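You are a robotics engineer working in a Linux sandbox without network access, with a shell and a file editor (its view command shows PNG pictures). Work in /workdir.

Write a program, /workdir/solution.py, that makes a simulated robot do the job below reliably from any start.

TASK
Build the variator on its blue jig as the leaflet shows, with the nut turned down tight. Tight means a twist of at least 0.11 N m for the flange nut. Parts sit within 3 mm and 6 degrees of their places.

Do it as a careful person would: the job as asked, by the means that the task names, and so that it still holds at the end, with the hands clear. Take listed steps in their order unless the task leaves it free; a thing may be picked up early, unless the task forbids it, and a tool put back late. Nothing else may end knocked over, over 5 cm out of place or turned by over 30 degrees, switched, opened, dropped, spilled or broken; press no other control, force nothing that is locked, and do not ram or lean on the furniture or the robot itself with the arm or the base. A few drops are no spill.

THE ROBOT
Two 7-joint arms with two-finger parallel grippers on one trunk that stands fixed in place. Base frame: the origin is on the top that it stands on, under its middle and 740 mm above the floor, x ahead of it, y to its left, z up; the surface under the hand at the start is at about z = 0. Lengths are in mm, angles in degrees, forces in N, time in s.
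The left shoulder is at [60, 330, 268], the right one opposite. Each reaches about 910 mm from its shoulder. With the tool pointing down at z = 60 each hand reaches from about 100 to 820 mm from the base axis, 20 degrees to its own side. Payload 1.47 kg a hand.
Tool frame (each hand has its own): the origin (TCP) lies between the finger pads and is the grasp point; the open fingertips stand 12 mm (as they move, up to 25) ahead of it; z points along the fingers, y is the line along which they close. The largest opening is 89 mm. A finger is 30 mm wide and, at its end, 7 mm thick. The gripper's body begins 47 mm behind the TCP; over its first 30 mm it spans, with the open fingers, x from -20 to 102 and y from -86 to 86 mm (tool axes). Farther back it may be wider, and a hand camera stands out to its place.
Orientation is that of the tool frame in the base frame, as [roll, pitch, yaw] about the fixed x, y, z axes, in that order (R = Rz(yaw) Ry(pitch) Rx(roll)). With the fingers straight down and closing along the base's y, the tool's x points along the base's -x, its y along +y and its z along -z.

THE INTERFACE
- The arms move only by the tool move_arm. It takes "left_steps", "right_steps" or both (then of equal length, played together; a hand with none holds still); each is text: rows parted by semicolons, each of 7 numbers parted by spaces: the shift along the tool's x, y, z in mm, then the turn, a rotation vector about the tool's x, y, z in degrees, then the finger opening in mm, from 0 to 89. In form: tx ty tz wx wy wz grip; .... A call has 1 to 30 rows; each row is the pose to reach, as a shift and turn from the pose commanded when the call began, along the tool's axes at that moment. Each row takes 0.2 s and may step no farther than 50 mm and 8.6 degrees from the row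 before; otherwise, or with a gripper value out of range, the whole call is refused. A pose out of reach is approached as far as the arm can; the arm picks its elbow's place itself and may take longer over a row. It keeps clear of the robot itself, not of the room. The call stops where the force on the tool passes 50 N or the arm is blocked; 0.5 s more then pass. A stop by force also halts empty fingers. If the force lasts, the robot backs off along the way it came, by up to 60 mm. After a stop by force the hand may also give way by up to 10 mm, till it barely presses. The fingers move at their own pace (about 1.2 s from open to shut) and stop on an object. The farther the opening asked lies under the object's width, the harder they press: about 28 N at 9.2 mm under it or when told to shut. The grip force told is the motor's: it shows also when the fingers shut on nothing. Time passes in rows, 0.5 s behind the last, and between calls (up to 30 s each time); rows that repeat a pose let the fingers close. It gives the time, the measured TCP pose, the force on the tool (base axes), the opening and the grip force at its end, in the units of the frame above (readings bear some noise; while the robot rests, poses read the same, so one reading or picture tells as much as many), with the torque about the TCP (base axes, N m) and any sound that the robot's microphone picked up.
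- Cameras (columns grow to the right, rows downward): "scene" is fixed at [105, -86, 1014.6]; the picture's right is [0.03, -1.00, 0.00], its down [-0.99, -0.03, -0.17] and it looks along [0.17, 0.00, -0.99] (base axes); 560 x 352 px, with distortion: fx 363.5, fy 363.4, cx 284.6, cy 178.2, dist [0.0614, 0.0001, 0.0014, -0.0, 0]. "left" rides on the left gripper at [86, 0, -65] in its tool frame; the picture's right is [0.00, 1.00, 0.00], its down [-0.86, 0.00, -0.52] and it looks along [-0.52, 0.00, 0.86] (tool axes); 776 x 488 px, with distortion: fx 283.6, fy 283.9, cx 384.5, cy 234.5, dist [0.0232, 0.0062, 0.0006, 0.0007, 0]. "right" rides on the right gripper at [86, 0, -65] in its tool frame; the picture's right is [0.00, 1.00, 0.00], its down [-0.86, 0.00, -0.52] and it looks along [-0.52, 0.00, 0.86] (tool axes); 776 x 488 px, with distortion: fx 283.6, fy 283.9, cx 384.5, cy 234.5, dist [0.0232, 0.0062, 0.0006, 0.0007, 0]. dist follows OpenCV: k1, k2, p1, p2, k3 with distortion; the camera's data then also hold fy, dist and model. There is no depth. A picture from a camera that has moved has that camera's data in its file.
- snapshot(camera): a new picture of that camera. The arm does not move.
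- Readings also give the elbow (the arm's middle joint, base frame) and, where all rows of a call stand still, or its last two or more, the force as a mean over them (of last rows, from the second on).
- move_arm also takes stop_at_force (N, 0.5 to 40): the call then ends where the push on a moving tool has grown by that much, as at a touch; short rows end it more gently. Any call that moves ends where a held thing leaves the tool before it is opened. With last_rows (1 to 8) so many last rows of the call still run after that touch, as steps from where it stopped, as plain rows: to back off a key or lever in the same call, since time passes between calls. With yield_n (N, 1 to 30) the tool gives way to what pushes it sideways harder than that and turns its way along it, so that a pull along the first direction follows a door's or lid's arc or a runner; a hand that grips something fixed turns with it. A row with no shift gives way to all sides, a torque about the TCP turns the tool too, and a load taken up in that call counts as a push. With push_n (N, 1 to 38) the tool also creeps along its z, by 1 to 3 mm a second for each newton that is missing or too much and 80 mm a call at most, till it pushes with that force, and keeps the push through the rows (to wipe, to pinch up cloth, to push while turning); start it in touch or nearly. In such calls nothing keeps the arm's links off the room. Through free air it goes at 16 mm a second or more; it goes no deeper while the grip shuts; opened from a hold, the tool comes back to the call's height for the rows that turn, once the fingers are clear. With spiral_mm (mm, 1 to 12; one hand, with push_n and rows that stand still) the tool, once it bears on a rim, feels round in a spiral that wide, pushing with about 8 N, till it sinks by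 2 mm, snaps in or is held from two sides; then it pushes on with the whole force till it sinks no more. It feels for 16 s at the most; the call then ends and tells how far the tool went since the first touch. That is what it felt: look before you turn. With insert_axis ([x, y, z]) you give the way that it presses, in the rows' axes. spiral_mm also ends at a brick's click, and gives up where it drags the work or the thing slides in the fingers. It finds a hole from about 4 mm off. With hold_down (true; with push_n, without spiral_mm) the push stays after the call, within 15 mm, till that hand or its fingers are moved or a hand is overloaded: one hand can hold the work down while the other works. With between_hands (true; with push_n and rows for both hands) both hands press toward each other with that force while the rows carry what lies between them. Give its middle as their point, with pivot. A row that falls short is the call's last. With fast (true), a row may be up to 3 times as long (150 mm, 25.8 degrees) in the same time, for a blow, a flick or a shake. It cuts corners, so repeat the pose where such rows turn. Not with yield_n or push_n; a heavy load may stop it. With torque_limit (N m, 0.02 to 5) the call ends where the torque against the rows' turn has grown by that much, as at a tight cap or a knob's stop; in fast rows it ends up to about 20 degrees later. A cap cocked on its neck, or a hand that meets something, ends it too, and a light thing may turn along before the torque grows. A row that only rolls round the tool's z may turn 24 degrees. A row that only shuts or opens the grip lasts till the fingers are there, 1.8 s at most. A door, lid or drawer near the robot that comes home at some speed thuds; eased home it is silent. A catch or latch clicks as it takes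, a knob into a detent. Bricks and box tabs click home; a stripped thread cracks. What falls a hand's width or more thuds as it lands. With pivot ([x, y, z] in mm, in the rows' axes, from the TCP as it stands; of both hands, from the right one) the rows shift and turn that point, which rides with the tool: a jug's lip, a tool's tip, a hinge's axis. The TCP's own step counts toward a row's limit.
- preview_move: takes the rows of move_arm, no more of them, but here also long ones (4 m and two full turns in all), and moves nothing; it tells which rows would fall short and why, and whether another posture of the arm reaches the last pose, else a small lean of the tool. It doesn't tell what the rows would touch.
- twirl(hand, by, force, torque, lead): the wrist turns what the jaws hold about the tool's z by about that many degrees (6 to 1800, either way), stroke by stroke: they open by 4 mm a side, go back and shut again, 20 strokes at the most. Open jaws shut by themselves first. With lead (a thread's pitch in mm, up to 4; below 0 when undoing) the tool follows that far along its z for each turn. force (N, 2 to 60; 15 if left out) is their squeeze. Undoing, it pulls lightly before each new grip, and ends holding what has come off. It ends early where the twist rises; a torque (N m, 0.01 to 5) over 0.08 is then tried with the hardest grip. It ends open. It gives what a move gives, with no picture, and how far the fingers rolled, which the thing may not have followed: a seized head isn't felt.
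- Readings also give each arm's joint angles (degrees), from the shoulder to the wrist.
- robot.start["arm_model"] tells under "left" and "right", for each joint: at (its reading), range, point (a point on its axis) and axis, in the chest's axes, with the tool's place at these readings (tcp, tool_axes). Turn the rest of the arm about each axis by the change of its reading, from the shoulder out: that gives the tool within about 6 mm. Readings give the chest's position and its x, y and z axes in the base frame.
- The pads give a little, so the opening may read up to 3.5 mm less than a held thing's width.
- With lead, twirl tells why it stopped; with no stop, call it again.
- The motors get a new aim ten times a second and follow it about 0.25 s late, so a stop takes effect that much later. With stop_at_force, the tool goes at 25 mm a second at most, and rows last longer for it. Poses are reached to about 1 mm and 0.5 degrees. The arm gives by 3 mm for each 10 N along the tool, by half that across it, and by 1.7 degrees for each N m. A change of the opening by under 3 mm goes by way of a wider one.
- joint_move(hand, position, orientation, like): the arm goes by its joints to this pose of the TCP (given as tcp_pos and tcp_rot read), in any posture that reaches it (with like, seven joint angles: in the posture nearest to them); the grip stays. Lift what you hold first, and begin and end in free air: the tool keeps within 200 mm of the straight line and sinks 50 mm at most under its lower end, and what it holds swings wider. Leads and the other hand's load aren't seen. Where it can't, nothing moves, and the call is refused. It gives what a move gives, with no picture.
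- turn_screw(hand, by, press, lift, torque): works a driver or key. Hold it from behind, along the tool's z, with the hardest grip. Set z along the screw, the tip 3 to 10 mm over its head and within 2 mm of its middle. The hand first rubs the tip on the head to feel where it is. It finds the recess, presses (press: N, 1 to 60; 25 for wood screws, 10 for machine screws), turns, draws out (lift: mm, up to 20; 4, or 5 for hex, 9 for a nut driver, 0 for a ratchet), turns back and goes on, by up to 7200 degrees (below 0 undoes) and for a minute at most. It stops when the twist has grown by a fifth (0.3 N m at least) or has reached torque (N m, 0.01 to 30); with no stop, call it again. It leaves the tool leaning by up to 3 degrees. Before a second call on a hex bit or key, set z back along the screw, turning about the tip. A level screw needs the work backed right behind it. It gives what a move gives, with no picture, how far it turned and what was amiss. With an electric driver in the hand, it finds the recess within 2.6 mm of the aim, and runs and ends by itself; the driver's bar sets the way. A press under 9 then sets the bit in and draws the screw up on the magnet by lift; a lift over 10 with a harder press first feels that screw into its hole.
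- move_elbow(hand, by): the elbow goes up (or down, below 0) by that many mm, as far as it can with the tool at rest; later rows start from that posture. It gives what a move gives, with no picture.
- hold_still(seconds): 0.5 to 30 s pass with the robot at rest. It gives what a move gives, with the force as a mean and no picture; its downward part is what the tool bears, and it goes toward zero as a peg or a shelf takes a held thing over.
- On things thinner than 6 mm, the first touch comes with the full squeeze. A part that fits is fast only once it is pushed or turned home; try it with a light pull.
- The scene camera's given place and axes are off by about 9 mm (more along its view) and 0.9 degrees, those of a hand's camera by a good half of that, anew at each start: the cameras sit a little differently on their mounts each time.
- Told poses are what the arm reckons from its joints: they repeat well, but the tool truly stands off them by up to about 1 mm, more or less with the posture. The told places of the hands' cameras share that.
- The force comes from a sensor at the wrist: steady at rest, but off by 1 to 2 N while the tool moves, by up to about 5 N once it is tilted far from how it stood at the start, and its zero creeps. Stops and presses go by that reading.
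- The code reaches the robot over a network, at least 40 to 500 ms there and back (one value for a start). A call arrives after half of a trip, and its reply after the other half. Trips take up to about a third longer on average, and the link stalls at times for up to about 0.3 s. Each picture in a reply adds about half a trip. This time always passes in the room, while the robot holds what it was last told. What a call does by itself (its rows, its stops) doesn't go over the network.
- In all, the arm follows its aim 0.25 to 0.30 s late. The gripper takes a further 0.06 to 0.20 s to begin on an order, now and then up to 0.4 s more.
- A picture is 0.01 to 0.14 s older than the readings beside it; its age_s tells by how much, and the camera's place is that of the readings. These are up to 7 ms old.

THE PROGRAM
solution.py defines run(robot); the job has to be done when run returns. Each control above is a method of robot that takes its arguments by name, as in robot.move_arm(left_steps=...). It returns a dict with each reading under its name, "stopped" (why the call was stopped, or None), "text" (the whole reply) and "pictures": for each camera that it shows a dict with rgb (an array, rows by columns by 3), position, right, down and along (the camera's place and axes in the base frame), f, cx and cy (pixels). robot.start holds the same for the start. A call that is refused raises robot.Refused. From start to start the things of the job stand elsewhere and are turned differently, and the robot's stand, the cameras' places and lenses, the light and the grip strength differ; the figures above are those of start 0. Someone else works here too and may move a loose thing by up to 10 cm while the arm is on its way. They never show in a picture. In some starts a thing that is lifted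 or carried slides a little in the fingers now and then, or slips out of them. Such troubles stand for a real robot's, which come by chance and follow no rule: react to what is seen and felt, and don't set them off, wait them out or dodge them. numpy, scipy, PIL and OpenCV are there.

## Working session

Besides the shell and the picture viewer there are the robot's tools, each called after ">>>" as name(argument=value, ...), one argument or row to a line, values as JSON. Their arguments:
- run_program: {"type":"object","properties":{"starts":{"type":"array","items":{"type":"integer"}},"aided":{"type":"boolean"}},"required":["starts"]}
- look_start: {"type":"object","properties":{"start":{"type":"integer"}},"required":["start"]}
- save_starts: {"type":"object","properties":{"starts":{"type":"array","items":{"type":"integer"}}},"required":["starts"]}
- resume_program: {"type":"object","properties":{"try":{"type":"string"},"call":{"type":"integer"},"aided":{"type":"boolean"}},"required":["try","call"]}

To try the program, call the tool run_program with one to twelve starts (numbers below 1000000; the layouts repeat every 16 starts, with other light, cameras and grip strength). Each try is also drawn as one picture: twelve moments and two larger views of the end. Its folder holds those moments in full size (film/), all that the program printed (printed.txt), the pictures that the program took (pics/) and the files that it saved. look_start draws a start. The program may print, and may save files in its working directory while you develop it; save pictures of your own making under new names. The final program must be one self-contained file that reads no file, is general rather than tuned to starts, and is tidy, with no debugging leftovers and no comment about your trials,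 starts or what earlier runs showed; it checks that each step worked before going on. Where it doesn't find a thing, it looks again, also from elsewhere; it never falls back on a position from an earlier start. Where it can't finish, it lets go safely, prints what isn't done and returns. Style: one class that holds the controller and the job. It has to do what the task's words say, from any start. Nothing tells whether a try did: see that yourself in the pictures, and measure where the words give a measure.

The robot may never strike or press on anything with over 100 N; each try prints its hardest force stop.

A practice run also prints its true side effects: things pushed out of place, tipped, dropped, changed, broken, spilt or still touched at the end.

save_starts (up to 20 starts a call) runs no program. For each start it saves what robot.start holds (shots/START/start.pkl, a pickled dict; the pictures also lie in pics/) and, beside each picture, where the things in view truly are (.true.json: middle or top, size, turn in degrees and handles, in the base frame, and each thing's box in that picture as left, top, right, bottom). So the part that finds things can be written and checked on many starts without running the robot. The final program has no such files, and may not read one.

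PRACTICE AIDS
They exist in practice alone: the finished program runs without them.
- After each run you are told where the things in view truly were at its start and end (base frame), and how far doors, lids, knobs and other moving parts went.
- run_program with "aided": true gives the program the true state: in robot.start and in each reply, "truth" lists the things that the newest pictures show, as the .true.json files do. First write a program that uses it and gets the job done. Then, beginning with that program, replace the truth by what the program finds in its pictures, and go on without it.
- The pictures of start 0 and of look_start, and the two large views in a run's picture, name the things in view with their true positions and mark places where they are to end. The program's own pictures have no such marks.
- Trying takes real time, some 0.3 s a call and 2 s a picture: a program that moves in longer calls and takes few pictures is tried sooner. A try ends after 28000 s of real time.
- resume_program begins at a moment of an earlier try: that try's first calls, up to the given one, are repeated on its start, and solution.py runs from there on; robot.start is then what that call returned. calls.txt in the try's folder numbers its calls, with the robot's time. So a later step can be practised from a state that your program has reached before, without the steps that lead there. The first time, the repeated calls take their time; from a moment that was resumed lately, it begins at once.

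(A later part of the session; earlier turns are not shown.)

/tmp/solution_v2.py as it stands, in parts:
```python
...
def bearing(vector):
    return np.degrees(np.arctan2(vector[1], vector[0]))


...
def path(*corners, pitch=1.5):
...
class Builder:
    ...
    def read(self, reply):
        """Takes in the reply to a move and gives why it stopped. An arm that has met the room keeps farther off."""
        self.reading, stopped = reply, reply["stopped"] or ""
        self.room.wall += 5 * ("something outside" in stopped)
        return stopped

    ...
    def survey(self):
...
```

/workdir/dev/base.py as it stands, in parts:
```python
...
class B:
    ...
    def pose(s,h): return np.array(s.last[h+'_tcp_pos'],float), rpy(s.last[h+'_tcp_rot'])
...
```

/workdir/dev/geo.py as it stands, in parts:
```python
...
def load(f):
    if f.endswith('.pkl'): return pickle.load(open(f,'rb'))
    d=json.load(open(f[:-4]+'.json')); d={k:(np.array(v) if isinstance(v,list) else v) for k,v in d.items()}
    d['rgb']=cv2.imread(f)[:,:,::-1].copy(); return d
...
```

```bash
cd /workdir; sed -n 186,250p solution.py; sed -n 448,532p solution.py; sed -n 838,965p solution.py; ls dev; ls shots | tr '\n' ' '
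```

```text
                  solid=lambda x, y, z, r: (abs(x) < 6) & (abs(y) < 6) & ((abs(y) > 2.5) | (x < -2.45)))


def nut_shape():
    """A corner lies along x."""
    corners = [tuple(spin(a)[:2, 0] * 10.8) for a in range(0, 360, 60)]
    return Record(radius=11.8, height=13, period=60, tone="plain", mark=(13, 10, 6.3), sides=[],
                  edges=np.vstack([prism(corners, 2.3, 13), ring(6.3, 13), ring(6.3, 0), ring(11.9, 0.2), ring(11.9, 2)]),
                  solid=lambda x, y, z, r: (r > 6.3) & np.where(z < 2, r < 11.6, folded(y, x, 6)[0] < 9.35))


def batten_shape():
    ridges = [path((x, -115, 13), (x, 115, 13), pitch=12) for x in (-11.8, -7.4, 7.4, 11.8)]
    return Record(radius=117, height=13, period=180, sides=[],
                  edges=np.vstack([prism([(22, 115), (-22, 115), (-22, -115), (22, -115)], 0, 8, 6)] + ridges),
                  solid=lambda x, y, z, r: (abs(x) < 22) & (abs(y) < 115) & ((z < 8) | (abs(abs(x) - 9.6) < 2.2)))


SHAPES = {
    "jig": jig_shape(),
    "batten": batten_shape(),
    "spacer": tube((16.7, 8.45), 6, "plain"),
    "bush": tube((11.9, 8.5), 40, "plain"),
    "pulley": pulley_shape(),
    "roller": tube((9, 6, 3.1), 14, "blue"),
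    "ramp": ramp_shape(),
    "guide": guide_shape(),
    "washer": tube((13.8, 6.85), 4.6, "plain"),
    "nut": nut_shape(),
}


def is_inside(kind, points):
    x, y, z = np.moveaxis(points, -1, 0)
    return (z > 0) & (z < SHAPES[kind].height) & SHAPES[kind].solid(x, y, z, np.hypot(x, y))


def middle(kind, pose):
    return pose[0] + pose[1][:, 2] * SHAPES[kind].height / 2


def centred(kind, centre, axes):
    """The pose of a part with its middle at this place."""
    return centre - axes[:, 2] * SHAPES[kind].height / 2, axes


def blocks_of(kind, pose):
    """Upright blocks with rounded corners that enclose a thing."""
    shape, centre, axis = SHAPES[kind], middle(kind, pose), pose[1][:, 2]
    if kind == "jig":
        return [block(centre, 8, half=(45, 60), axes=pose[1]), block(centre, 16, 15), block(centre, 79, 7.5)]
    if abs(axis[2]) > 0.9 and kind not in ("guide", "batten"):
        return [block(centre, centre[2] + shape.height / 2, shape.radius)]
    axes = spin(bearing(pose[1][:, 0] if abs(axis[2]) > 0.9 else axis))
    reach = abs((place_points(pose, shape.edges[:, :3]) - centre) @ axes).max(0)
    return [block(centre, centre[2] + reach[2], half=reach[:2], axes=axes)]


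# ---------------------------------------------------------------- pictures

WOOD = np.float32([110, 90, 60])


def tip_depth(opening):
    """How far the fingertips stand ahead of the TCP."""

# ---------------------------------------------------------------- the arms

def make_arm(start, hand):
    model = start["arm_model"][hand]
    chest = np.array(start["chest position"], float), np.array(start["chest axes"], float).T
    return Record(at=np.array(model["at"]), limits=np.array(model["range"]).T,
                  points=place_points(chest, np.array(model["point"])), axes=unit(np.array(model["axis"]) @ chest[1].T),
                  tool=compose(chest, (np.array(model["tcp"]), np.array(model["tool_axes"]).T)))


def forward(arm, postures):
    """For each posture: the tool's place and axes, and the joints' points and axes."""
    steps = turn((arm.axes * (postures - arm.at)[..., None]).reshape(-1, 3)).reshape(-1, 7, 3, 3)
    shift, rotation = np.zeros((len(steps), 3)), np.tile(np.eye(3), (len(steps), 1, 1))
    points, axes = [], []
    for k in range(7):
        points.append(rotation @ arm.points[k] + shift)
        axes.append(rotation @ arm.axes[k])
        rotation = rotation @ steps[:, k]
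        shift = points[-1] - rotation @ arm.points[k]
    return rotation @ arm.tool[0] + shift, rotation @ arm.tool[1], np.stack(points, 1), np.stack(axes, 1)


def solve(arm, pose, seeds):
    """Postures near the seeds that reach the pose with the third joint kept, and which of them are valid."""
    postures, moving = np.array(seeds, float), [0, 1, 3, 4, 5, 6]
    for _ in range(30):
        tcp, rotation, points, axes = forward(arm, postures)
        error = np.c_[pose[0] - tcp, 5 * turn_vector(pose[1] @ rotation.transpose(0, 2, 1))]
        if length(error).max() < 0.1:
            break
        columns = np.dstack([np.radians(np.cross(axes, tcp[:, None] - points)), 5 * axes])[:, moving]
        normal = columns @ columns.transpose(0, 2, 1) + 0.01 * np.eye(6)
        step = np.linalg.solve(normal, columns @ error[..., None])[..., 0]
        postures[:, moving] += step * np.minimum(1, 25 / (abs(step).max(1, keepdims=True) + 1e-9))
    postures = wrap(postures - arm.limits.mean(0)) + arm.limits.mean(0)
    inside = ((postures > arm.limits[0] + 3) & (postures < arm.limits[1] - 3)).all(1)
    return postures, inside & (length(error) < 0.5)


def seed_postures(arm, pose):
    reach = bearing(pose[0] - 230 * pose[1][:, 2] - arm.points[0]) * np.sign(arm.axes[0, 2])
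    twist = wrap(bearing(pose[1][:, 1]) - 90 - 180) * np.sign(arm.axes[0, 2])
    return np.array([[reach - 0.8 * swing, 10, swing, 130, roll, 50, wrap(reach - twist)]
                     for swing in (0, 20, -20, 40, -40, 65, -65, 90) for roll in (0, 80, -80)])


def hand_spheres(opening):
    """Spheres (x, y, z, radius) in the tool's frame that fill the gripper and its camera."""
    tip, half = tip_depth(opening), opening / 2
    finger = [(x, half + 3.5, tip - back, 3.5) for x in (-12, -4, 4, 12) for back in (3.5, 11, 19, 27, 35)]
    finger += [(x, half + 8.5, tip - back, 4.5) for x in (-4, 4) for back in (13.5, 22)]
    finger += [(0, half + 10, tip - 36, 11), (0, half + 14, tip - 54, 19), (0, half / 2 + 42, -68, 22)]
    body = [(0, 0, -72, 25), (0, 28, -72, 25), (44, 0, -72, 24), (84, 7, -69, 23), (55, 0, -100, 32),
            (0, 14, -112, 42), (0, 0, -150, 47)]
    return np.array([(x, side * y, z, r) for x, y, z, r in finger + body for side in (1, -1) if y or side > 0])


def link_spheres(arm, postures):
    """Spheres round the links for each posture: five for the upper arm, then those from the elbow on."""
    _, _, points, axes = forward(arm, postures)
    shoulder, upper, elbow, wrist, flange = (points[:, k] for k in (1, 2, 3, 4, 6))
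    axes = axes * np.sign(arm.axes[0, 2])  # the arms are mirror images
    links = ((shoulder, upper, axes[:, 1], ((0, 0, 50), (0, 78, 56), (0.35, 68, 60), (0.7, 10, 56), (1, 0, 56))),
             (elbow, wrist, axes[:, 3], ((0, 0, 56), (0, -66, 58), (0.2, -70, 59), (0.42, -62, 57), (0.45, 0, 54))),
             (wrist, wrist - 150 * axes[:, 4], axes[:, 5], ((0, 5, 48), (0, -68, 48), (0.4, -66, 44), (0.8, -15, 50))),
             (flange, flange - 118 * axes[:, 6], axes[:, 5], ((0.35, 0, 48), (0.7, 0, 48), (1, 0, 46))))
    return np.stack([np.c_[start + along * (end - start) + aside * axis, np.full(len(start), radius)]
                     for start, end, axis, spheres in links for along, aside, radius in spheres], 1)


def placed_spheres(tool, opening):
    spheres = hand_spheres(opening)
    return np.c_[place_points(tool, spheres[:, :3]), spheres[:, 3]]


# ---------------------------------------------------------------- the table from above
# Maps have a pixel for each mm; rows run along x and columns along y.

MAP_CORNER, MAP_SIZE = np.array([-60, -720]), (760, 1200)
FEET = block((60, 330), 330, 50), block((60, -330), 330, 50), block((0, 0), 110, 50)  # of the arms and the camera post
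WORK_WIDTH = 860  # the job's parts lie within this distance of the wall
NUT_ON_SIDE = 104  # its tilt when it lies on its flange's rim and a flat
LEAST_MERIT = {"plain": 0.48, "blue": 0.33, "dark": 0.3}  # the edge score from which a fit counts as a part


def is_fallen(part):
    return hasattr(part, "ground")


# ---------------------------------------------------------------- grips and seats

STEPS = ("spacer", "bush", "pulley") + ("roller",) * 6 + ("ramp",) + ("guide",) * 3 + ("washer", "nut")
CARRY_HEIGHT = 95  # what the hand carries passes over the jig's shaft

# On an upright part: the width between the fingers, the height of the grip and that of the fingertips.
GRIPS = {"spacer": (34, 5, 1), "bush": (24, 32, 24), "pulley": (34, 20, 15.8), "roller": (18, 8, 2),
         "ramp": (36.8, 16, 10.5), "guide": (12, 15.5, 11.5), "washer": (28, 4, 0.9), "nut": (18.7, 9, 3.5)}

# A roller is held by its end faces at one corner of the fingers, which lean so that they pass between hub and rim.
ROLLER_HOLD = centred("roller", np.array([-10.3, 0, tip_depth(14) + 3]), turn(AHEAD * 90))
ROLLER_LEAN = -25
NUT_TURN = 2200  # by about this much the nut turns on its way down the thread
RELEASE = {"roller": 5.3, "nut": 8}  # how high over its seat a part is when the hand has brought it there

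# To count as seated: the edge score of a part that was put there, of one that fell there, and how far off it may be.
SEAT_CHECKS = {"spacer": (0.45, 0.5, 3), "roller": (0.55, 0.4, 5), "guide": (0.3, 0.4, 3.5)}


def tilt_of(kind, axes):
    """By how much a part is tilted from how it stands in the variator."""
    tilt = np.degrees(np.arccos(np.clip(axes[2, 2], -1, 1)))
    return tilt if kind in ("pulley", "ramp", "nut") else abs(wrap(tilt - 90 * (kind == "roller"), 180))


def at_rest(kind, pose):
    """The pose into which a part that is let go nearly the right way up settles on the table."""
    if kind == "roller":
        return centred(kind, at_height(middle(kind, pose), 9), spin(bearing(pose[1][:, 2]) + 90) @ turn(AHEAD * 90))
    return at_height(middle(kind, pose), 0), spin(bearing(pose[1][:, 0]))


def fingertips(tool, width):
    return place_points(tool, np.array([[x, 0, tip_depth(width)] for x in (-15, 15)]))


def underside(kind, pose):
    return min(place_points(pose, SHAPES[kind].edges[:, :3])[:, 2].min(), pose[0][2])


def grips(kind, pose):
    """The ways to take a part. With a direct one it can go straight to its seat; a skew one turns it as it shuts."""
    centre, axis, floor = middle(kind, pose), pose[1][:, 2], underside(kind, pose)
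    if kind == "roller" and tilt_of(kind, pose[1]) < 20:
        for side, lean in itertools.product((90, -90), (-55, -40, -25, -10, 0, 15)):
            axes = downward(bearing(axis) + side, lean)
            tool = centre - axes @ middle(kind, ROLLER_HOLD), axes
            yield Record(kind=kind, tool=tool, hold=ROLLER_HOLD, width=14, direct=True, opening=23, depth=0,
                         cost=abs(lean - ROLLER_LEAN) / 4)
    upright = abs(axis[2]) > 0.9
    width, band, low = GRIPS[kind]
    point, start, faces = at_height(centre, floor + band), bearing(pose[1][:, 0]), {"guide": 90, "nut": 60}.get(kind, 15)
    if not upright:
        point, low, start, faces = centre, 1.5, bearing(axis), 90 if kind == "roller" else 180
    if kind == "nut" and axis[2] < 0.9:
        point, width, faces = pose[0] + 1.2 * axis, 2 * SHAPES[kind].radius, 15 if upright else 180
    leans = (0, -15, -30, -45) + (() if kind in ("pulley", "ramp") else (10, 20, 30, -60, -70))
    for angle, lean, x in itertools.product(range(0, 360, 15), leans, (0, -9, 9, -12.5, 12.5)):
        skew, slope = wrap(angle, faces), np.radians(lean)
        lowest = floor + (min(low, band - 13) if lean and upright and kind in ("bush", "guide") else low)
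        depth = (point[2] - lowest - 15 * abs(np.sin(slope)) + x * np.sin(slope)) / np.cos(slope)
        least, most = (-2.5, 0) if kind == "guide" and not upright else (-1 if lean < -65 else 1.5, 8)
        if depth > least and abs(skew) < 31:
            axes = downward(start + angle, lean)
            across = 14 if kind == "roller" and not upright and abs(wrap(angle, 180)) > 45 else width
            tool = point - axes @ [x, 0, tip_depth(across) - min(depth, most)], axes
            hold = compose(invert(tool), centred(kind, centre, spin(skew) @ pose[1]))
            direct = lean == x == skew == 0 and tilt_of(kind, pose[1]) < 20 and kind != "roller"
            direct &= kind != "guide" or hold[1][0, 0] > 0.9
            yield Record(kind=kind, tool=tool, hold=hold, width=across, direct=direct, depth=min(depth, most),
                         opening=across + (6 if kind == "pulley" else 9) + (not upright) * abs(skew) / 7,
                         cost=abs(lean) / 4 + abs(x) / 3 + abs(skew) / 2 + 2 * max(0, 4 - depth))


def tilted_grips(kind, pose):
    """The grips for a part that lies anyhow: those of the nearest stances, tilted along with it, and shallower ones."""
    centre, axis = middle(kind, pose), pose[1][:, 2]
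    for tilt in np.degrees(np.arccos(np.clip(axis[2], -1, 1))) - np.array([0, 90, 180]):
        back = turn(unit(np.cross(UP, axis)) * tilt)
        for grip in grips(kind, centred(kind, centre, back.T @ pose[1])) if abs(tilt) < 55 else ():
            axes = back @ grip.tool[1]
            lean, roll = abs(axes[2, :2])
            for shy in np.arange(0, max(grip.depth - 1, 1), 2) if roll < 0.35 and axes[2, 2] < -0.7 else ():
                tool = centre + back @ (grip.tool[0] - centre) - shy * axes[:, 2], axes
                yield Record(kind=kind, tool=tool, hold=raised(grip.hold, shy), width=grip.width, direct=False,
                             opening=grip.opening - 3 * (kind == "roller"),
                             cost=grip.cost + 8 * lean + 30 * roll + 1.5 * shy)


def ways_to_take(part):
    return (tilted_grips if is_fallen(part) else grips)(part.kind, part.pose)


def seats(kind):
    """The part that a kind is lined up with, and its seats in that part's frame."""
    if kind == "roller":
        return "pulley", [centred(kind, spin(angle) @ [27, 0, 15], downward(angle + 180, ROLLER_LEAN) @ ROLLER_HOLD[1])
                          for angle in range(30, 360, 60)]
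    if kind == "guide":
        return "pulley", [(spin(angle) @ [37.4, 0, 18], spin(angle)) for angle in range(0, 360, 120)]
    base, z, angles = {"spacer": ("jig", 16, range(0, 360, 15)), "bush": ("jig", 22, range(0, 360, 15)),
                       "pulley": ("jig", 22, (60, 180, 300)), "ramp": ("pulley", 22, (0, 120, 240)),
                       "washer": ("ramp", 21, range(0, 360, 15)), "nut": ("ramp", 25.5, range(0, 360, 15))}[kind]
    return base, [(UP * z, spin(angle)) for angle in angles]


def aloof(tool):
    """The tool drawn back along its fingers' plane if it is close to an arm's column."""
    outward = min((at_height(tool[0] - foot.centre, 0) for foot in FEET[:2]), key=length)
    back = unit(at_height(tool[1][:, 0], 0))
    return tool[0] + back * np.sign(back @ outward) * max(0, 118 - length(outward)), tool[1]


def is_alike(a, b):
    return length(a[0] - b[0]) < 15 and length(turn_vector(a[1].T @ b[1])) < 20


# ---------------------------------------------------------------- the controller and the job

PARKING = {"left": (np.array([330.0, 400, 330]), downward(180)), "right": (np.array([400.0, -340, 380]), downward(180))}
LOOKOUTS = {"right": ((330, -390, 90), (430, -220, 180), (330, -150, 90), (170, -170, -10)),  # x, y, heading
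            "left": ((330, 220, -90), (430, 100, 180), (330, 20, -90), (170, 120, 10))}
a.png
b.png
b0.png
b1.png
ba.py
base.py
c.png
c1.py
cal003.pk
caldata0.pk
caldata1.pk
cen.py
census0.pk
census1.pk
census10.pk
census11.pk
census12.pk
census13.pk
census14.pk
census15.pk
census2.pk
census3.pk
census4.pk
census5.pk
census6.pk
census7.pk
census8.pk
census9.pk
crops.py
det0.pk
det1.pk
dev_crop.py
dev_tail.py
drops.py
dry.py
dry.sh
e1.py
e2.py
e3.py
e4.py
e5.py
ed.py
fake.py
final.sh
geo.py
jm.py
kin.py
lib.py
m1.py
m2.py
m3.py
m4.py
meas.py
mk.sh
mounts.pk
n1.py
o0.txt
o1.txt
ov.py
p1_geometry.py
p2_shapes.py
p3_vision.py
p4_arm.py
p5_map.py
p6_grips.py
p7_builder.py
pick.py
prof
rollers.py
scenes0.png
scenes1.png
solution_v1.py.txt
solution_v2.py.txt
stats.py
t1.py
t10.py
t11.py
t12.py
t13.py
t14.py
t15.py
t16.py
t17.py
t18.py
t19.py
t2.py
t20.py
t21.py
t22.py
t23.py
t24.py
t25.py
t26.py
t27.py
t28.py
t29.py
t3.py
t30.py
t31.py
t32.py
t33.py
t34.py
t35.py
t36.py
t37.py
t38.py
t39.py
t4.py
t40.py
t41.py
t42.py
t43.py
t44.py
t45.py
t46.py
t47.py
t48.py
t49.py
t5.py
t50.py
t51.py
t52.py
t53.py
t54.py
t55.py
t56.py
t57.py
t58.py
t59.py
t6.py
t60.py
t61.py
t62.py
t63.py
t64.py
t7.py
t8.py
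t9.py
tones.pk
vw.py
x1.py
x2.py
x3.py
x4.py
x5.py
x6.py
x7.py
x8.py
x8a.py
x9.py
0 1 10 108 11 12 13 14 15 2 3 4 5 6 7 8 9 
```

```bash
cd /workdir; sed -n 495,660p runs/047_start129/calls.txt | cut -c1-120 | awk '{print $1,$2,$4,$5,$6}' | tr '\n' ';'; cat dev/mk.sh; cat dev/final.sh; cat dev/ed.py
```

```text
495 760.6 joint_move  ;496 761.9 joint_move  ;497 762.0 snapshot  ;498 763.0 move_arm  ;499 765.8 move_arm  ;500 765.8 snapshot  ;501 766.9 move_arm  ;502 769.0 move_arm  ;503 770.4 move_arm  ;504 771.6 move_arm  ;505 773.0 move_arm  ;506 775.3 move_arm  ;507 776.7 joint_move  ;508 777.9 joint_move  ;509 779.2 joint_move  ;510 780.4 joint_move  ;511 781.6 joint_move  ;512 784.1 joint_move  ;513 784.2 snapshot  ;514 787.2 joint_move  ;515 787.4 snapshot  ;516 804.6 joint_move  ;517 804.6 snapshot  ;518 807.1 joint_move  ;519 807.2 snapshot  ;520 810.3 joint_move  ;521 810.4 snapshot  ;522 813.2 joint_move  ;523 815.8 joint_move  ;524 818.5 joint_move  ;525 818.5 snapshot  ;526 820.8 joint_move  ;527 823.0 joint_move  ;528 825.3 joint_move  ;529 827.6 joint_move  ;530 827.6 snapshot  ;531 830.2 joint_move  ;532 830.3 snapshot  ;533 833.2 joint_move  ;534 833.2 snapshot  ;535 836.0 joint_move  ;536 838.8 joint_move  ;537 841.5 joint_move  ;538 841.5 snapshot  ;539 849.3 joint_move  ;540 851.4 joint_move  ;541 851.5 snapshot  ;542 854.4 joint_move  ;543 854.5 snapshot  ;544 856.9 joint_move  ;545 857.0 snapshot  ;546 859.9 joint_move  ;547 862.9 joint_move  ;548 863.0 snapshot  ;549 865.0 joint_move  ;550 865.1 snapshot  ;551 867.2 joint_move  ;552 869.2 joint_move  ;553 872.2 joint_move  ;554 874.0 joint_move  ;555 874.1 snapshot  ;556 877.3 joint_move  ;557 879.7 joint_move  ;558 882.8 joint_move  ;559 885.5 joint_move  ;560 887.2 joint_move  ;561 888.8 joint_move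  ;562 888.9 snapshot  ;563 891.1 joint_move  ;564 893.1 joint_move  ;565 896.0 joint_move  ;566 896.0 snapshot  ;567 898.7 joint_move  ;568 898.8 snapshot  ;569 901.7 joint_move  ;570 901.8 snapshot  ;571 912.6 joint_move  ;572 912.7 snapshot  ;573 915.7 joint_move  ;574 915.8 snapshot  ;575 931.9 joint_move  ;576 932.0 snapshot  ;577 934.5 joint_move  ;578 934.5 snapshot  ;579 937.7 joint_move  ;580 937.8 snapshot  ;581 940.5 joint_move  ;582 943.2 joint_move  ;583 945.9 joint_move  ;584 945.9 snapshot  ;585 948.2 joint_move  ;586 950.4 joint_move  ;587 952.7 joint_move  ;588 954.9 joint_move  ;589 955.0 snapshot  ;590 957.6 joint_move  ;591 957.6 snapshot  ;592 960.5 joint_move  ;593 960.6 snapshot  ;594 963.4 joint_move  ;595 966.1 joint_move  ;596 968.8 joint_move  ;597 968.8 snapshot  ;598 979.4 joint_move  ;599 981.5 joint_move  ;600 981.6 snapshot  ;601 984.5 joint_move  ;602 984.6 snapshot  ;603 987.1 joint_move  ;604 987.1 snapshot  ;605 990.1 joint_move  ;606 993.1 joint_move  ;607 993.1 snapshot  ;608 995.3 joint_move  ;609 995.4 snapshot  ;610 997.5 joint_move  ;611 999.7 joint_move  ;612 1002.6 joint_move  ;613 1004.5 joint_move  ;614 1004.6 snapshot  ;615 1008.2 joint_move  ;616 1010.6 joint_move  ;617 1013.5 joint_move  ;618 1016.1 joint_move  ;619 1017.8 joint_move  ;620 1019.5 joint_move  ;621 1019.5 snapshot  ;622 1021.8 joint_move  ;623 1023.8 joint_move  ;624 1026.6 joint_move  ;625 1026.7 snapshot  ;626 1029.3 joint_move  ;627 1029.4 snapshot  ;628 1032.3 joint_move  ;629 1032.4 snapshot  ;630 1045.6 move_arm  ;631 1048.3 joint_move  ;632 1048.4 snapshot  ;633 1051.7 move_arm  ;634 1052.5 move_arm  ;635 1052.6 snapshot  ;636 1053.6 move_arm  ;637 1060.4 move_arm  ;638 1062.4 joint_move  ;639 1064.4 joint_move  ;640 1064.5 snapshot  ;641 1067.5 joint_move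  ;642 1070.3 joint_move  ;643 1070.4 snapshot  ;644 1082.2 joint_move  ;645 1082.3 snapshot  ;646 1085.3 joint_move  ;647 1085.3 snapshot  ;648 1116.8 joint_move  ;649 1116.8 snapshot  ;650 1119.3 joint_move  ;651 1119.4 snapshot  ;652 1122.5 joint_move  ;653 1122.6 snapshot  ;654 1125.3 joint_move  ;655 1128.0 joint_move  ;656 1130.7 joint_move  ;657 1130.7 snapshot  ;658 1133.0 joint_move  ;659 1135.2 joint_move  ;660 1137.5 joint_move  ;#!/bin/bash
# usage: mk.sh [run call] ; env STOP=n EXP=file
cd /workdir/dev; cat p[1-9]_*.py dev_tail.py > ../solution.py
[ -n "$1" ] && echo "RESUME = ('$1', $2)" >> ../solution.py
[ -n "$STOP" ] && echo "STOP_AFTER = $STOP" >> ../solution.py
[ -n "$EXP" ] && cat $EXP >> ../solution.py
python -m py_compile ../solution.py && rm -rf ../__pycache__
#!/bin/bash
# builds the clean solution.py
cd /workdir/dev; cat p[1-9]_*.py | grep -v '# DEV$' > ../solution.py
python -m py_compile ../solution.py && rm -rf ../__pycache__
grep -n "note(\|checkpoint\|DEV\|print(\|open(" ../solution.py; wc -l ../solution.py; awk 'length>125' ../solution.py | wc -l
python -m pyflakes ../solution.py 2>/dev/null
def sub(f,a,b):
    s=open(f).read(); assert s.count(a)==1,(f,a,s.count(a)); open(f,'w').write(s.replace(a,b))
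def between(f,a,b,new):
    s=open(f).read(); i=s.index(a); j=s.index(b,i); open(f,'w').write(s[:i]+new+s[j:])
f='p7_builder.py'
```

```bash
cd /workdir/dev; cat lib.py | head -60; cat fake.py | head -80; cat dev_tail.py; cat t64.py | head -50; cat /workdir/runs/047_start129/pics/004_right.json | head -50
```

```text
import glob,pickle,json,os
_d=os.path.dirname(os.path.abspath(__file__))
for _f in sorted(glob.glob(_d+'/p[0-9]_*.py')): exec(compile(open(_f).read(),_f,'exec'))
from geo import gam,save,grid,load
def dview(d,hand=None,opening=89):
    tool=None
    if hand and 'tcp' in d: tool=(np.array(d['tcp'][hand][0],float),Rotation.from_euler('xyz',d['tcp'][hand][1],degrees=True).as_matrix())
    return make_view(d,hand,tool,opening)
def overlay(view,items,c,half,n=400,g=0.7,others=()):
    u0,v0=project(view,np.array(c,float)); s=n/2/(half*view.focal[0]/((np.array(c)-view.camera[0])@view.camera[1][:,2]))
    M=np.array([[s,0,n/2-s*u0],[0,s,n/2-s*v0]])
    im=gam(cv2.warpAffine((view.tones*np.float32(0.001))**2,M,(n,n),flags=cv2.INTER_CUBIC),g).copy()
    for kind,pose in items:
        pts,_=visible_edges(view,kind,pose,others)
        for u,v in project(view,place_points(pose,pts)):
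            cv2.circle(im,(int((s*(u-u0)+n/2)*16),int((s*(v-v0)+n/2)*16)),16,(255,0,0),-1,cv2.LINE_AA,4)
    return im
def rundir(s): return glob.glob(f'/workdir/runs/00[78]_start{s}')[0]
def views_of(s,names):
    out=[]
    for n in names:
        d=load(f'{rundir(s)}/{n}.pkl'); v=dview(d,d['hand']); v.truth=d['truth']; out.append(v)
    return out
# kinematic dry run without the simulator
import sys,pickle,numpy as np
src=open('/workdir/solution.py').read(); G={}; exec(src,G)
class R:
    class Refused(Exception): pass
    def __init__(s,n): s.start=pickle.load(open(f'/workdir/shots/{n}/start.pkl','rb')); s.r=dict(s.start); s.r['stopped']=None
    def joint_move(s,hand,position,orientation,like):
        s.r=dict(s.r); s.r[hand+'_tcp_pos']=position; s.r[hand+'_tcp_rot']=orientation; s.r[hand+'_joint angles']=like
        if V: print('  ',hand,np.round(position),np.round(like))
        return s.r
G['Builder'].look=lambda s,h,n:None
for n in range(16):
    V=n==1
    G['rough_jig']=lambda v:(1,np.array([(300,-144,8),(250,5,8)][n%2],float))
    print(n); G['run'](R(n))


# ================= development layer
import pickle, os, traceback, time
np.set_printoptions(suppress=True, precision=2, linewidth=220)
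RESUME = None
STOP_AFTER = 99
class Counter:
    def __init__(s, robot, n=0): s.r, s.n, s.start, s.Refused = robot, n, robot.start, robot.Refused
    def __getattr__(s, name):
        f = getattr(s.r, name)
        def g(**k):
            r = f(**k); s.last = r; s.n += 1
            return r
        return g
def _fmt(a):
    if isinstance(a, (float, np.floating)): return '%.2f' % a
    if isinstance(a, np.ndarray): return '[' + ' '.join(('%.2f' if len(a) < 7 else '%.0f') % x for x in a.ravel()) + ']'
    return str(a).replace('\n', ' | ')
def _crop(view, items, others, n=360):
    kind, pose = items[0]; c = middle(kind, pose); half = max(24, SHAPES[kind].radius * 1.35)
    u0, v0 = project(view, c); s = n / 2 / (half * view.focal[0] / max(30, (c - view.camera[0]) @ view.camera[1][:, 2]))
    rgb = (view.tones * np.float32(0.001)) ** 2
    im = cv2.warpAffine(rgb, np.array([[s, 0, n / 2 - s * u0], [0, s, n / 2 - s * v0]]), (n, n), flags=cv2.INTER_CUBIC)
    im = (np.clip(im / np.percentile(rgb, 99.7), 0, 1) ** 0.7 * 255).astype(np.uint8).copy()
    for kind, pose in items:
        for u, v in project(view, place_points(pose, visible_edges(view, kind, pose, others)[0])).reshape(-1, 2):
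            cv2.circle(im, (int((s * (u - u0) + n / 2) * 16), int((s * (v - v0) + n / 2) * 16)), 14, (255, 0, 0), -1, cv2.LINE_AA, 4)
    return im
def note(self, *a, show=None):
    line = '%d %.0fs ' % (self.robot.n, self.reading['t']) + ' '.join(_fmt(x) for x in a)
    with open('log.txt', 'a') as f: f.write(line + '\n')
    if a[0].isupper() and a[0] != 'PLAN': print(line[:160])
    if show:
        im = _crop(*show); cv2.putText(im, '%d %s' % (show[0].n, a[0]), (4, 16), 0, 0.55, (0, 255, 0), 1, cv2.LINE_AA)
        os.makedirs('crops', exist_ok=True); self.shown = getattr(self, 'shown', 0) + 1
        cv2.imwrite('c_%04d_%03d_%s.jpg' % (self.robot.n, self.shown, a[0].replace(' ', '_')), im[:, :, ::-1])
def checkpoint(self):
    state = {k: v for k, v in self.__dict__.items() if k not in ('robot', 'reading')}
    if 'bare' in self.room.__dict__: self.room.bare = self.room.bare.astype(np.float16)
    pickle.dump(state, open('state_%d.pk' % self.robot.n, 'wb'))
    self.note('checkpoint', len(self.fitted) - 1)
    if len(self.fitted) - 1 >= STOP_AFTER: raise SystemExit
_look = Builder.look
def look(self, hand):
    view = _look(self, hand); view.n = self.robot.n; r = self.robot.last
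    pickle.dump(dict(picture={k: (cv2.imencode('.png', v)[1] if k == 'rgb' else v) for k, v in r['pictures'][hand].items()}, hand=hand, tool=view.tool, opening=view.opening, camera=view.camera,
                     truth=r.get('truth'), fitted=self.fitted, loose=self.loose, held=self.held), open('v_%04d.pk' % view.n, 'wb'))
    return view
Builder.note, Builder.checkpoint, Builder.look = note, checkpoint, look
def run(robot):
    b = Builder(Counter(robot)) if not RESUME else Builder.__new__(Builder)
    if RESUME:
        b.__dict__.update(pickle.load(open('/workdir/runs/%s/state_%d.pk' % RESUME[:2], 'rb'))); b.robot = Counter(robot, RESUME[-1]); b.reading = robot.start; Builder.survey = lambda self: None
        b.room.own = b.room.table & (map_points(0)[..., 1] < b.room.left)
        b.leeway = 0; b.jams = []; b.nudges = []; b.__dict__.setdefault('trail', {h: [] for h in HANDS})
        if len(RESUME) > 2: b.aim = {h: b.tool(h) for h in HANDS}; b.opening = {h: b.width(h) for h in HANDS}; b.parked = set()
    try: EXPERIMENT(b) if 'EXPERIMENT' in globals() else b.build()
    except SystemExit: pass
    except Exception: print(traceback.format_exc()[-700:])
    import resource
    print('fitted', len(b.fitted) - 1, 't', b.reading['t'], 'calls', b.robot.n, 'MB', resource.getrusage(0).ru_maxrss // 1024)
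from vw import *
import copy
cases=[]
for run in sorted(glob.glob('/workdir/runs/042_*')+glob.glob('/workdir/runs/036_*')):
    for line in open(run+'/log.txt'):
        w=line.split()
        if w[2]=='seated' and w[3] in('guide','roller') and os.path.exists(run+'/v_%04d.pk'%int(w[0])): cases.append((run,int(w[0]),w[3],w[-1]))
n_ok=0
for run,n,kind,m in cases[int(sys.argv[1])::2][:60]:
    v=vload(run+'/v_%04d.pk'%n); b=Builder.__new__(Builder); b.fitted=copy.deepcopy(v.fitted); b.held=None; log=[]
    b.note=lambda *a,**kw: log.append(a)
    if b.is_seated(kind,[v]): n_ok+=1
    else: print(run[-12:],n,kind,m,log[-1][0],log[-1][-1],flush=True)
print('ok',n_ok,'of',len(cases[int(sys.argv[1])::2][:60]))
{"position": [329.8, -389.1, 300.0], "right": [-1.0, -0.004, -0.0025], "down": [-0.0046, 0.9609, 0.2767], "along": [0.0013, 0.2767, -0.9609], "f": 283.6, "cx": 384.5, "cy": 234.5, "fy": 283.9, "dist": [0.0232, 0.0062, 0.0006, 0.0007, 0], "model": "radial", "age_s": 0.035}
```

>>> save_starts(
  starts=[129],
)

```text
shots/129: start.pkl, pics/000_scene.true.json, pics/000_right.true.json, pics/000_left.true.json
```

```bash
cd /workdir; sed -n 250,300p solution.py; sed -n 592,765p solution.py; cat dev/geo.py | head -40; sed -n 1,45p runs/047_start129/calls.txt | tr '\n' ';'
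```

```text
    """How far the fingertips stand ahead of the TCP."""
    return np.sqrt(55.0 ** 2 - ((opening - 17) / 2) ** 2) - 29.5


def pack(image):
    return np.int16(np.clip(image, -32, 32) * 1000)


def sample(packed, pixels):
    """A packed image's values at a two-dimensional array of pixel positions."""
    return cv2.remap(packed, pixels.astype(np.float32), None, cv2.INTER_LINEAR) * np.float32(0.001)


def make_view(picture, hand, tool, opening):
    """A picture with its camera, its tones as against the wood's and its fields of edge directions."""
    axes = Rotation.from_matrix(np.array([picture[k] for k in ("right", "down", "along")], float).T).as_matrix()
    told, colours = (np.array(picture["position"], float), axes), picture["rgb"][..., :3] + np.float32(4)
    view = Record(size=np.array(colours.shape[1::-1]), hand=hand, tool=tool, opening=opening, told=told, camera=told,
                  focal=np.array([picture["f"], picture.get("fy", picture["f"])]),
                  centre=np.array([picture["cx"], picture["cy"]]), dist=picture.get("dist", np.zeros(5)))
    table = np.stack(np.meshgrid(np.arange(50, 490, 6), np.arange(-480, 330, 6), 0), -1)[:, :, 0]
    columns, rows = project(view, table)[in_sight(view, table)].astype(int).T
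    wood = np.median(colours[rows, columns] if len(rows) > 100 else colours.reshape(-1, 3), axis=0)
    tones = np.sqrt(cv2.GaussianBlur(colours / wood, (0, 0), 0.6) * WOOD)
    field = edge_field(tones)
    view.tones, view.fields = pack(tones), (pack(field), pack(cv2.GaussianBlur(field, (0, 0), 1.0) * 1.2))
    return view


def shades_at(view, pixels):
    """The colours at these pixels, as multiples of the wood's."""
    return sample(view.tones, pixels) ** 2 / WOOD


def edge_field(tones):
    """At each pixel the edge's strength (up to 1) and its doubled direction, as a vector."""
    gx, gy = (cv2.Sobel(tones, cv2.CV_32F, k, 1 - k, scale=1 / 8) for k in (1, 0))
    xx, xy, yy = (gx * gx).sum(2), (gx * gy).sum(2), (gy * gy).sum(2)
    return np.dstack([xx - yy, 2 * xy]) / (xx + yy + 0.25 ** 2)[..., None]


def remounted(view, mount):
    """The camera's pose with a shift and a turn on its mount."""
    return compose(view.told, (mount[:3], turn(mount[3:])))


def project(view, points):
    position, axes = view.camera
    local = (points - position) @ axes
    depth = np.maximum(local[..., 2], 1e-3)
    x, y = np.clip(local[..., 0] / depth, -3, 3), np.clip(local[..., 1] / depth, -3, 3)
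    return patches(colour_marks(cv2.GaussianBlur(overhead(views, 8)[0], (0, 0), 2))[1] > 0.35, (45, 60), 16)


def read_room(views, room, jig):
    """The wall at the table's right edge, the leaflet's foot, the batten and how far bare wood reaches."""
    shades, weights = overhead(views, 0)
    light, blue, yellow = colour_marks(cv2.GaussianBlur(shades, (0, 0), 1.5))
    x, y, _ = np.moveaxis(map_points(0), -1, 0)
    seen = weights > 0.001
    strip = seen & (x > 150) & (x < 450)
    wood = (strip & (blue < 0.15)).sum(0) > np.maximum(0.6 * strip.sum(0), 20)
    wall = y[0, ndimage.binary_opening(wood, np.ones(15)).argmax()]
    paper = seen & (blue > 0.2) & (light > -0.3) & (x > 400) & (y > wall + 20) & (y < 320)
    paper = ndimage.binary_opening(paper, np.ones((5, 150)))
    leaflet = room.leaflet
    if paper.any():
        foot = y[paper & (x < x[paper].min() + 15)]
        leaflet = x[paper].min(), foot.min(), foot.max()
    dark = (yellow - surroundings(yellow, 200) < -0.025) | (light - surroundings(light, 200) < -0.3)
    battens = []
    for centre, axes in patches(dark & seen & (y > wall + 20), (30, 122), 25):
        poses = [(centre, spin(angle) @ axes) for angle in range(-6, 7)]
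        merit, pose = search(best_views(views, centre, 3), "batten", poses, 16)
        if merit > 0.3:
            battens.append(Record(kind="batten", pose=pose))
    table = (y > wall + 8) & (x < leaflet[0] + np.where((y < leaflet[1] - 40) | (y > leaflet[2] + 40), 80, -3))
    table &= np.all([apart(map_points(0), foot.centre) > foot.radius + 18 for foot in FEET], 0)
    bare = ndimage.distance_transform_edt(table & seen & ~dark & (blue < 0.25) & (yellow < 0.08))
    return Record(wall=wall, jamb=jig[0] - 130, left=wall + WORK_WIDTH, leaflet=leaflet, battens=battens, table=table,
                  own=table & (y < wall + WORK_WIDTH), bare=bare)


def ring_pattern(radii):
    """The field of edge directions of rings round one middle."""
    rows, columns = np.mgrid[-50:51, -50:51]
    rings = sum(np.exp(-(np.hypot(rows, columns) - radius) ** 2) / radius for radius in radii)
    doubled = 2 * np.arctan2(rows, columns)
    return np.dstack([rings * np.cos(doubled), rings * np.sin(doubled)])


def outline_patterns(kind):
    """The fields of edge directions of a part's outline from above, for each way in which it may rest."""
    for pose in resting_poses(kind, np.array([50, 50, 0]), tumbled=True):
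        outline = cv2.convexHull(np.int32(np.round(place_points(pose, SHAPES[kind].edges[:, :3])[:, 1::-1])))
        filled = cv2.fillConvexPoly(np.zeros((101, 101, 3), np.float32), outline, (0.7, 0.7, 0.7))
        yield edge_field(cv2.GaussianBlur(filled, (0, 0), 1.2))


def likeness(views, kind, tumbled=False):
    """A map that is high where a part of this kind may be."""
    shape = SHAPES[kind]
    shades, weights = overhead(views, shape.mark[0] if not tumbled else shape.radius)
    light, blue, _ = colour_marks(shades)
    if shape.tone == "blue":
        blue = cv2.GaussianBlur(blue, (0, 0), 2)
        found = cv2.morphologyEx(blue, cv2.MORPH_TOPHAT, np.ones((35, 35), np.uint8)) * (blue > 0.4)
        found = cv2.GaussianBlur(found, (0, 0), 4) - 0.12
    elif shape.tone == "dark":
        found = cv2.GaussianBlur(surroundings(light, 80) - light, (0, 0), 4) - 0.25
    else:
        field = edge_field(np.sqrt(shades * WOOD))
        found = np.full(MAP_SIZE, -1.0)
        for pattern in outline_patterns(kind) if tumbled else [ring_pattern(shape.mark[1:])]:
            pattern = pattern / length(pattern).sum()
            found = np.maximum(found, sum(cv2.filter2D(field[..., k], -1, pattern[..., k]) for k in (0, 1)) - 0.15)
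    return found * (weights > 0.01)


def peaks(image, spacing, count):
    """The places of a map's highest peaks over 0."""
    top = cv2.dilate(image, np.ones((spacing, spacing), np.uint8))
    cells = np.argwhere((image == top) & (image > 0))
    return [at_height(cell + MAP_CORNER, 0) for cell in sorted(cells, key=lambda cell: -image[tuple(cell)])[:count]]


def resting_poses(kind, spot, floors=(0,), tumbled=False):
    """The ways in which a part may rest at a spot."""
    shape = SHAPES[kind]
    stances = [(np.eye(3), shape.height / 2, shape.period)]
    if kind == "roller" or (tumbled and kind == "bush"):
        stances.append((turn(AHEAD * 90), shape.radius, 180))
    if tumbled and kind == "guide":
        stances += [(turn(AHEAD * 90), 6, 360), (turn(LEFT * 90), 6, 180), (turn(LEFT * -90), 6, 180)]
    if tumbled and kind == "nut":
        stances += [(turn(AHEAD * 180), 6.5, 60), (turn(AHEAD * NUT_ON_SIDE), 11, 360)]
    step = 15 if shape.radius < 20 else 4
    return [centred(kind, at_height(spot, floor + rest), spin(angle) @ axes)
            for floor in floors for axes, rest, period in stances for angle in range(0, max(period, 1), step)]


def best_views(views, point, count=2):
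    """The views that show a point best, each from another side."""
    ranked = sorted(((vantage(view, point) * in_sight(view, point, 25), view) for view in views), key=lambda v: -v[0])
    chosen = []
    for worth, view in ranked:
        ray = unit(view.camera[0] - point)
        if worth > 0.1 * ranked[0][0] and all(ray @ unit(other.camera[0] - point) < 0.97 for other in chosen):
            chosen.append(view)
    return chosen[:count]


def floors_at(things, spot):
    """The heights on which a small part may rest at this spot."""
    floors = set()
    for radius in (2, 6):
        columns = at_height(spot, 0) + ring(radius, 0)[:, None, :3] + np.arange(0.5, 80)[:, None] * UP
        filled = [columns[is_inside(kind, place_points(invert(pose), columns))][:, 2] + 0.5
                  for kind, pose in neighbours(things, spot) if kind != "roller"]
        floors.add(np.concatenate(filled + [[0]]).max())
    return floors


def is_shown(view, kind, pose, others):
    """Whether a fair share of a part at this pose would be seen past the other things."""
    return len(visible_edges(view, kind, pose, others)[0]) > max(12, 0.45 * len(visible_edges(view, kind, pose)[0]))


def has_tone(view, kind, pose, merit):
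    """Whether a dark or blue part shows its colour inside its outline; edges alone also match the jig or the batten."""
    tone = SHAPES[kind].tone
    share = 0.7 if tone == "dark" else 0.85
    inner = share * place_points(pose, SHAPES[kind].edges[:, :3]) + (1 - share) * middle(kind, pose)
    shades = shades_at(view, project(view, inner)[None])[0]
    light, blue, _ = colour_marks(np.median(shades, 0))
    gloss = max(0, merit - 0.55)  # where the edges are clear, the tone may be paler
    toned = {"dark": light < (1.5 * gloss - 0.42 if -0.15 < blue < 0.5 else -1.1),
             "blue": np.percentile(colour_marks(shades)[1], 75) > 0.97 - gloss}
    return tone == "plain" or (toned[tone] and in_sight(view, middle(kind, pose)))


def credit(room, kind, pose):
    """An allowance on the edge score of a bright part that lies on bare wood, which its sides mirror."""
    return 0.14 * (SHAPES[kind].tone == "plain" and abs(pose[1][2, 2]) < 0.9 and map_value(room.bare, pose[0]) > 12)


def is_plausible(views, kind, pose, merit):
    """Whether a fit with this edge score is a part: its tone is right and not too much of it is said to be hidden."""
    least = LEAST_MERIT[SHAPES[kind].tone]
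    return (merit > least and score(views, kind, pose)[0] > 0.6 * least
            and any(has_tone(view, kind, pose, merit) for view in views))


def is_certain(part, room):
    """Whether a find is clear enough to end a search. Past the job's side of the table lie other dark and plain things."""
    tone = SHAPES[part.kind].tone
    return part.merit > (0.7 if part.pose[0][1] > room.left and tone != "blue" else LEAST_MERIT[tone] + 0.17)


def find_parts(views, room, kind, count, known, area=None, tumbled=False):
    """Up to so many parts of a kind besides the known things, on the job's side of the table or in another area."""
    plain = SHAPES[kind].tone == "plain" and not tumbled
    found = likeness(views, kind, tumbled) * (room.own if area is None else room.table & area)

    def vacant(spot):
        return all(apart(spot, middle(thing.kind, thing.pose)) > 8 for thing in known + parts)

    parts, fits = [], []
    spots = (spot for spot in peaks(found, 9, 300) if vacant(spot) and max(floors_at(known, spot)) < (1 if plain else 17))
    for spot in itertools.islice(spots, count + 11):
        nearest, others, floors = best_views(views, at_height(spot, 10)), neighbours(known, spot), floors_at(known, spot)
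        if not nearest:
            continue
        merit, pose = search(nearest, kind, resting_poses(kind, spot, floors, tumbled), 3 if plain else 6, others)
        merit += credit(room, kind, pose)
        if is_plausible(nearest, kind, pose, merit):
            fits.append((merit + (0 if plain else 0.5 * map_value(found, spot)), merit, pose))
    for _, merit, pose in sorted(fits, key=first, reverse=True):
        if vacant(middle(kind, pose)):
            parts.append(Record(kind=kind, pose=pose, merit=merit))
    return parts[:count]


def neighbours(things, point):
    """The things that may hide something at this point."""
import numpy as np, cv2, pickle, json
def load(f):
    if f.endswith('.pkl'): return pickle.load(open(f,'rb'))
    d=json.load(open(f[:-4]+'.json')); d={k:(np.array(v) if isinstance(v,list) else v) for k,v in d.items()}
    d['rgb']=cv2.imread(f)[:,:,::-1].copy(); return d
def K(p): return np.array([[p['f'],0,p['cx']],[0,p['fy'],p['cy']],[0,0,1]])
def Rc(p): return np.array([p['right'],p['down'],p['along']])
def proj(p,X):
    X=np.asarray(X,float); c=(X-p['position'])@Rc(p).T
    x=c[...,0]/c[...,2]; y=c[...,1]/c[...,2]; k1,k2,p1,p2,k3=p['dist']; r=x*x+y*y
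    g=1+r*(k1+r*(k2+r*k3))
    return np.stack([p['f']*(x*g+2*p1*x*y+p2*(r+2*x*x))+p['cx'],p['fy']*(y*g+p1*(r+2*y*y)+2*p2*x*y)+p['cy']],-1)
def ray(p,uv):
    n=cv2.undistortPoints(np.array(uv,float).reshape(-1,1,2),K(p),np.array(p['dist'])).reshape(-1,2)
    d=np.c_[n,np.ones(len(n))]@Rc(p); return d/np.linalg.norm(d,axis=1,keepdims=True)
def onz(p,uv,z):
    d=ray(p,uv); return p['position']+d*((z-p['position'][2])/d[:,2:3])
def tri(obs):
    A=np.zeros((3,3));b=np.zeros(3)
    for p,uv in obs:
        d=ray(p,uv)[0]; M=np.eye(3)-np.outer(d,d); A+=M; b+=M@p['position']
    return np.linalg.solve(A,b)
def ortho(p,c,half,s,u=(0,-1,0),v=(-1,0,0)):
    n=int(2*half*s); a=(np.arange(n)-(n-1)/2)/s
    X=np.array(c,float)+a[None,:,None]*np.array(u,float)+a[:,None,None]*np.array(v,float)
    m=proj(p,X).astype(np.float32)
    return cv2.remap(p['rgb'],m[...,0],m[...,1],cv2.INTER_CUBIC)
def gam(im,g=0.6,hi=None):
    im=im.astype(np.float32); hi=hi or np.percentile(im,99.7)
    return (np.clip(im/hi,0,1)**g*255).astype(np.uint8)
def save(f,im): cv2.imwrite(f,np.ascontiguousarray(im[:,:,::-1]))
def grid(ims,n):
    h=max(i.shape[0] for i in ims); w=max(i.shape[1] for i in ims)
    ims=[np.pad(i,((0,h-i.shape[0]),(0,w-i.shape[1]),(0,0))) for i in ims]
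    while len(ims)%n: ims.append(ims[0]*0)
    return np.vstack([np.hstack(ims[i:i+n]) for i in range(0,len(ims),n)])
def zoom(p,c,half,n=400):
    # virtual pinhole view centred on point c, upright
    d=np.array(c,float)-p['position']; d/=np.linalg.norm(d)
    u=np.cross(d,[0,0,1.]) if abs(d[2])<0.985 else np.cross(d,[1.,0,0])
1 3.3 s joint_move;2 5.5 s joint_move;3 5.6 s snapshot;4 8.1 s joint_move;5 8.2 s snapshot;6 10.3 s joint_move;7 12.4 s joint_move;8 12.5 s snapshot;9 15.3 s joint_move;10 18.0 s joint_move;11 20.7 s joint_move;12 20.8 s snapshot;13 23.8 s joint_move;14 26.3 s joint_move;15 28.8 s joint_move;16 28.9 s snapshot;17 32.1 s joint_move;18 32.2 s snapshot;19 35.5 s joint_move;20 35.5 s snapshot;21 41.1 s joint_move;22 43.4 s joint_move;23 45.7 s joint_move;24 45.8 s snapshot;25 48.4 s joint_move;26 48.5 s snapshot;27 51.4 s joint_move;28 51.4 s snapshot;29 54.2 s joint_move;30 56.9 s joint_move;31 59.5 s joint_move;32 59.6 s snapshot;33 62.3 s joint_move;34 62.4 s snapshot;35 65.7 s joint_move;36 65.7 s snapshot;37 69.0 s joint_move;38 69.0 s snapshot;39 100.1 s move_arm;40 102.0 s joint_move;41 103.9 s joint_move;42 105.8 s joint_move;43 107.7 s joint_move;44 107.7 s snapshot;45 108.9 s move_arm;
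```

```bash
cd /workdir/dev; cat > r129.py <<'EOF'
import sys,pickle,glob,os,numpy as np,copy
from geo import load
src=open(sys.argv[1] if len(sys.argv)>1 else '/tmp/solution_v2.py').read(); exec(src)
class R:
    class Refused(Exception): pass
    def __init__(s):
        s.start=pickle.load(open('/workdir/shots/129/start.pkl','rb')); s.r=dict(s.start); s.r['stopped']=None
        s.pics=sorted([f for f in glob.glob('/workdir/runs/047_start129/pics/*.png') if not os.path.basename(f).startswith('000')],key=lambda f:int(os.path.basename(f).split('_')[0]))
    def joint_move(s,hand,position,orientation,like):
        s.r=dict(s.r); s.r[hand+'_tcp_pos']=position; s.r[hand+'_tcp_rot']=orientation; s.r[hand+'_joint angles']=like
        return s.r
    def snapshot(s,camera):
        f=s.pics.pop(0); assert camera in f,f
        return dict(pictures={camera:load(f)})
b=Builder(R()); b.survey()
print(b.room.wall,b.room.jamb,b.room.leaflet)
for p in b.fitted+b.room.battens+b.loose: print(p.kind,np.round(p.pose[0],1),round(bearing(p.pose[1][:,0])),round(getattr(p,'merit',0),2))
st={k:v for k,v in b.__dict__.items() if k!='robot'}
pickle.dump(st,open('/tmp/st129.pk','wb'))
EOF
time python r129.py; grep -h -A3 nut /workdir/shots/129/pics/*.true.json | head -20
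```

```text
-639.0 169.43956628848156 (np.float32(546.0), np.float32(-354.0), np.float32(67.0))
jig [ 299.4 -145.2    0. ] 0 0
batten [ 339.2 -408.9    0. ] -88 0
pulley [ 444.4 -141.     0. ] 109 0.74
ramp [354.5 173.1  -0. ] 111 0.72
washer [185.8  31.9   0. ] 0 0.85
spacer [ 197.8 -293.2    0. ] 0 0.76
roller [ 435.9 -485.3    9. ] 11 0.74
roller [ 288.8 -240.3    9. ] 96 0.79
roller [395.6  40.    9. ] 178 0.72
roller [ 401.6 -269.8    9. ] 135 0.66
roller [ 463.9 -427.1    0. ] 0 0.84
roller [281.6 -92.9  17. ] 59 0.51
bush [383.  -43.7   0. ] 0 0.63
nut [ 123.5 -391.9    0. ] 15 0.62
guide [ 163.2 -174.     0. ] -111 0.62
guide [193.3 -80.5  -0. ] -64 0.49
guide [ 397.6 -323.     0. ] -91 0.56
real	0m29.271s
user	0m29.018s
sys	0m1.058s
```

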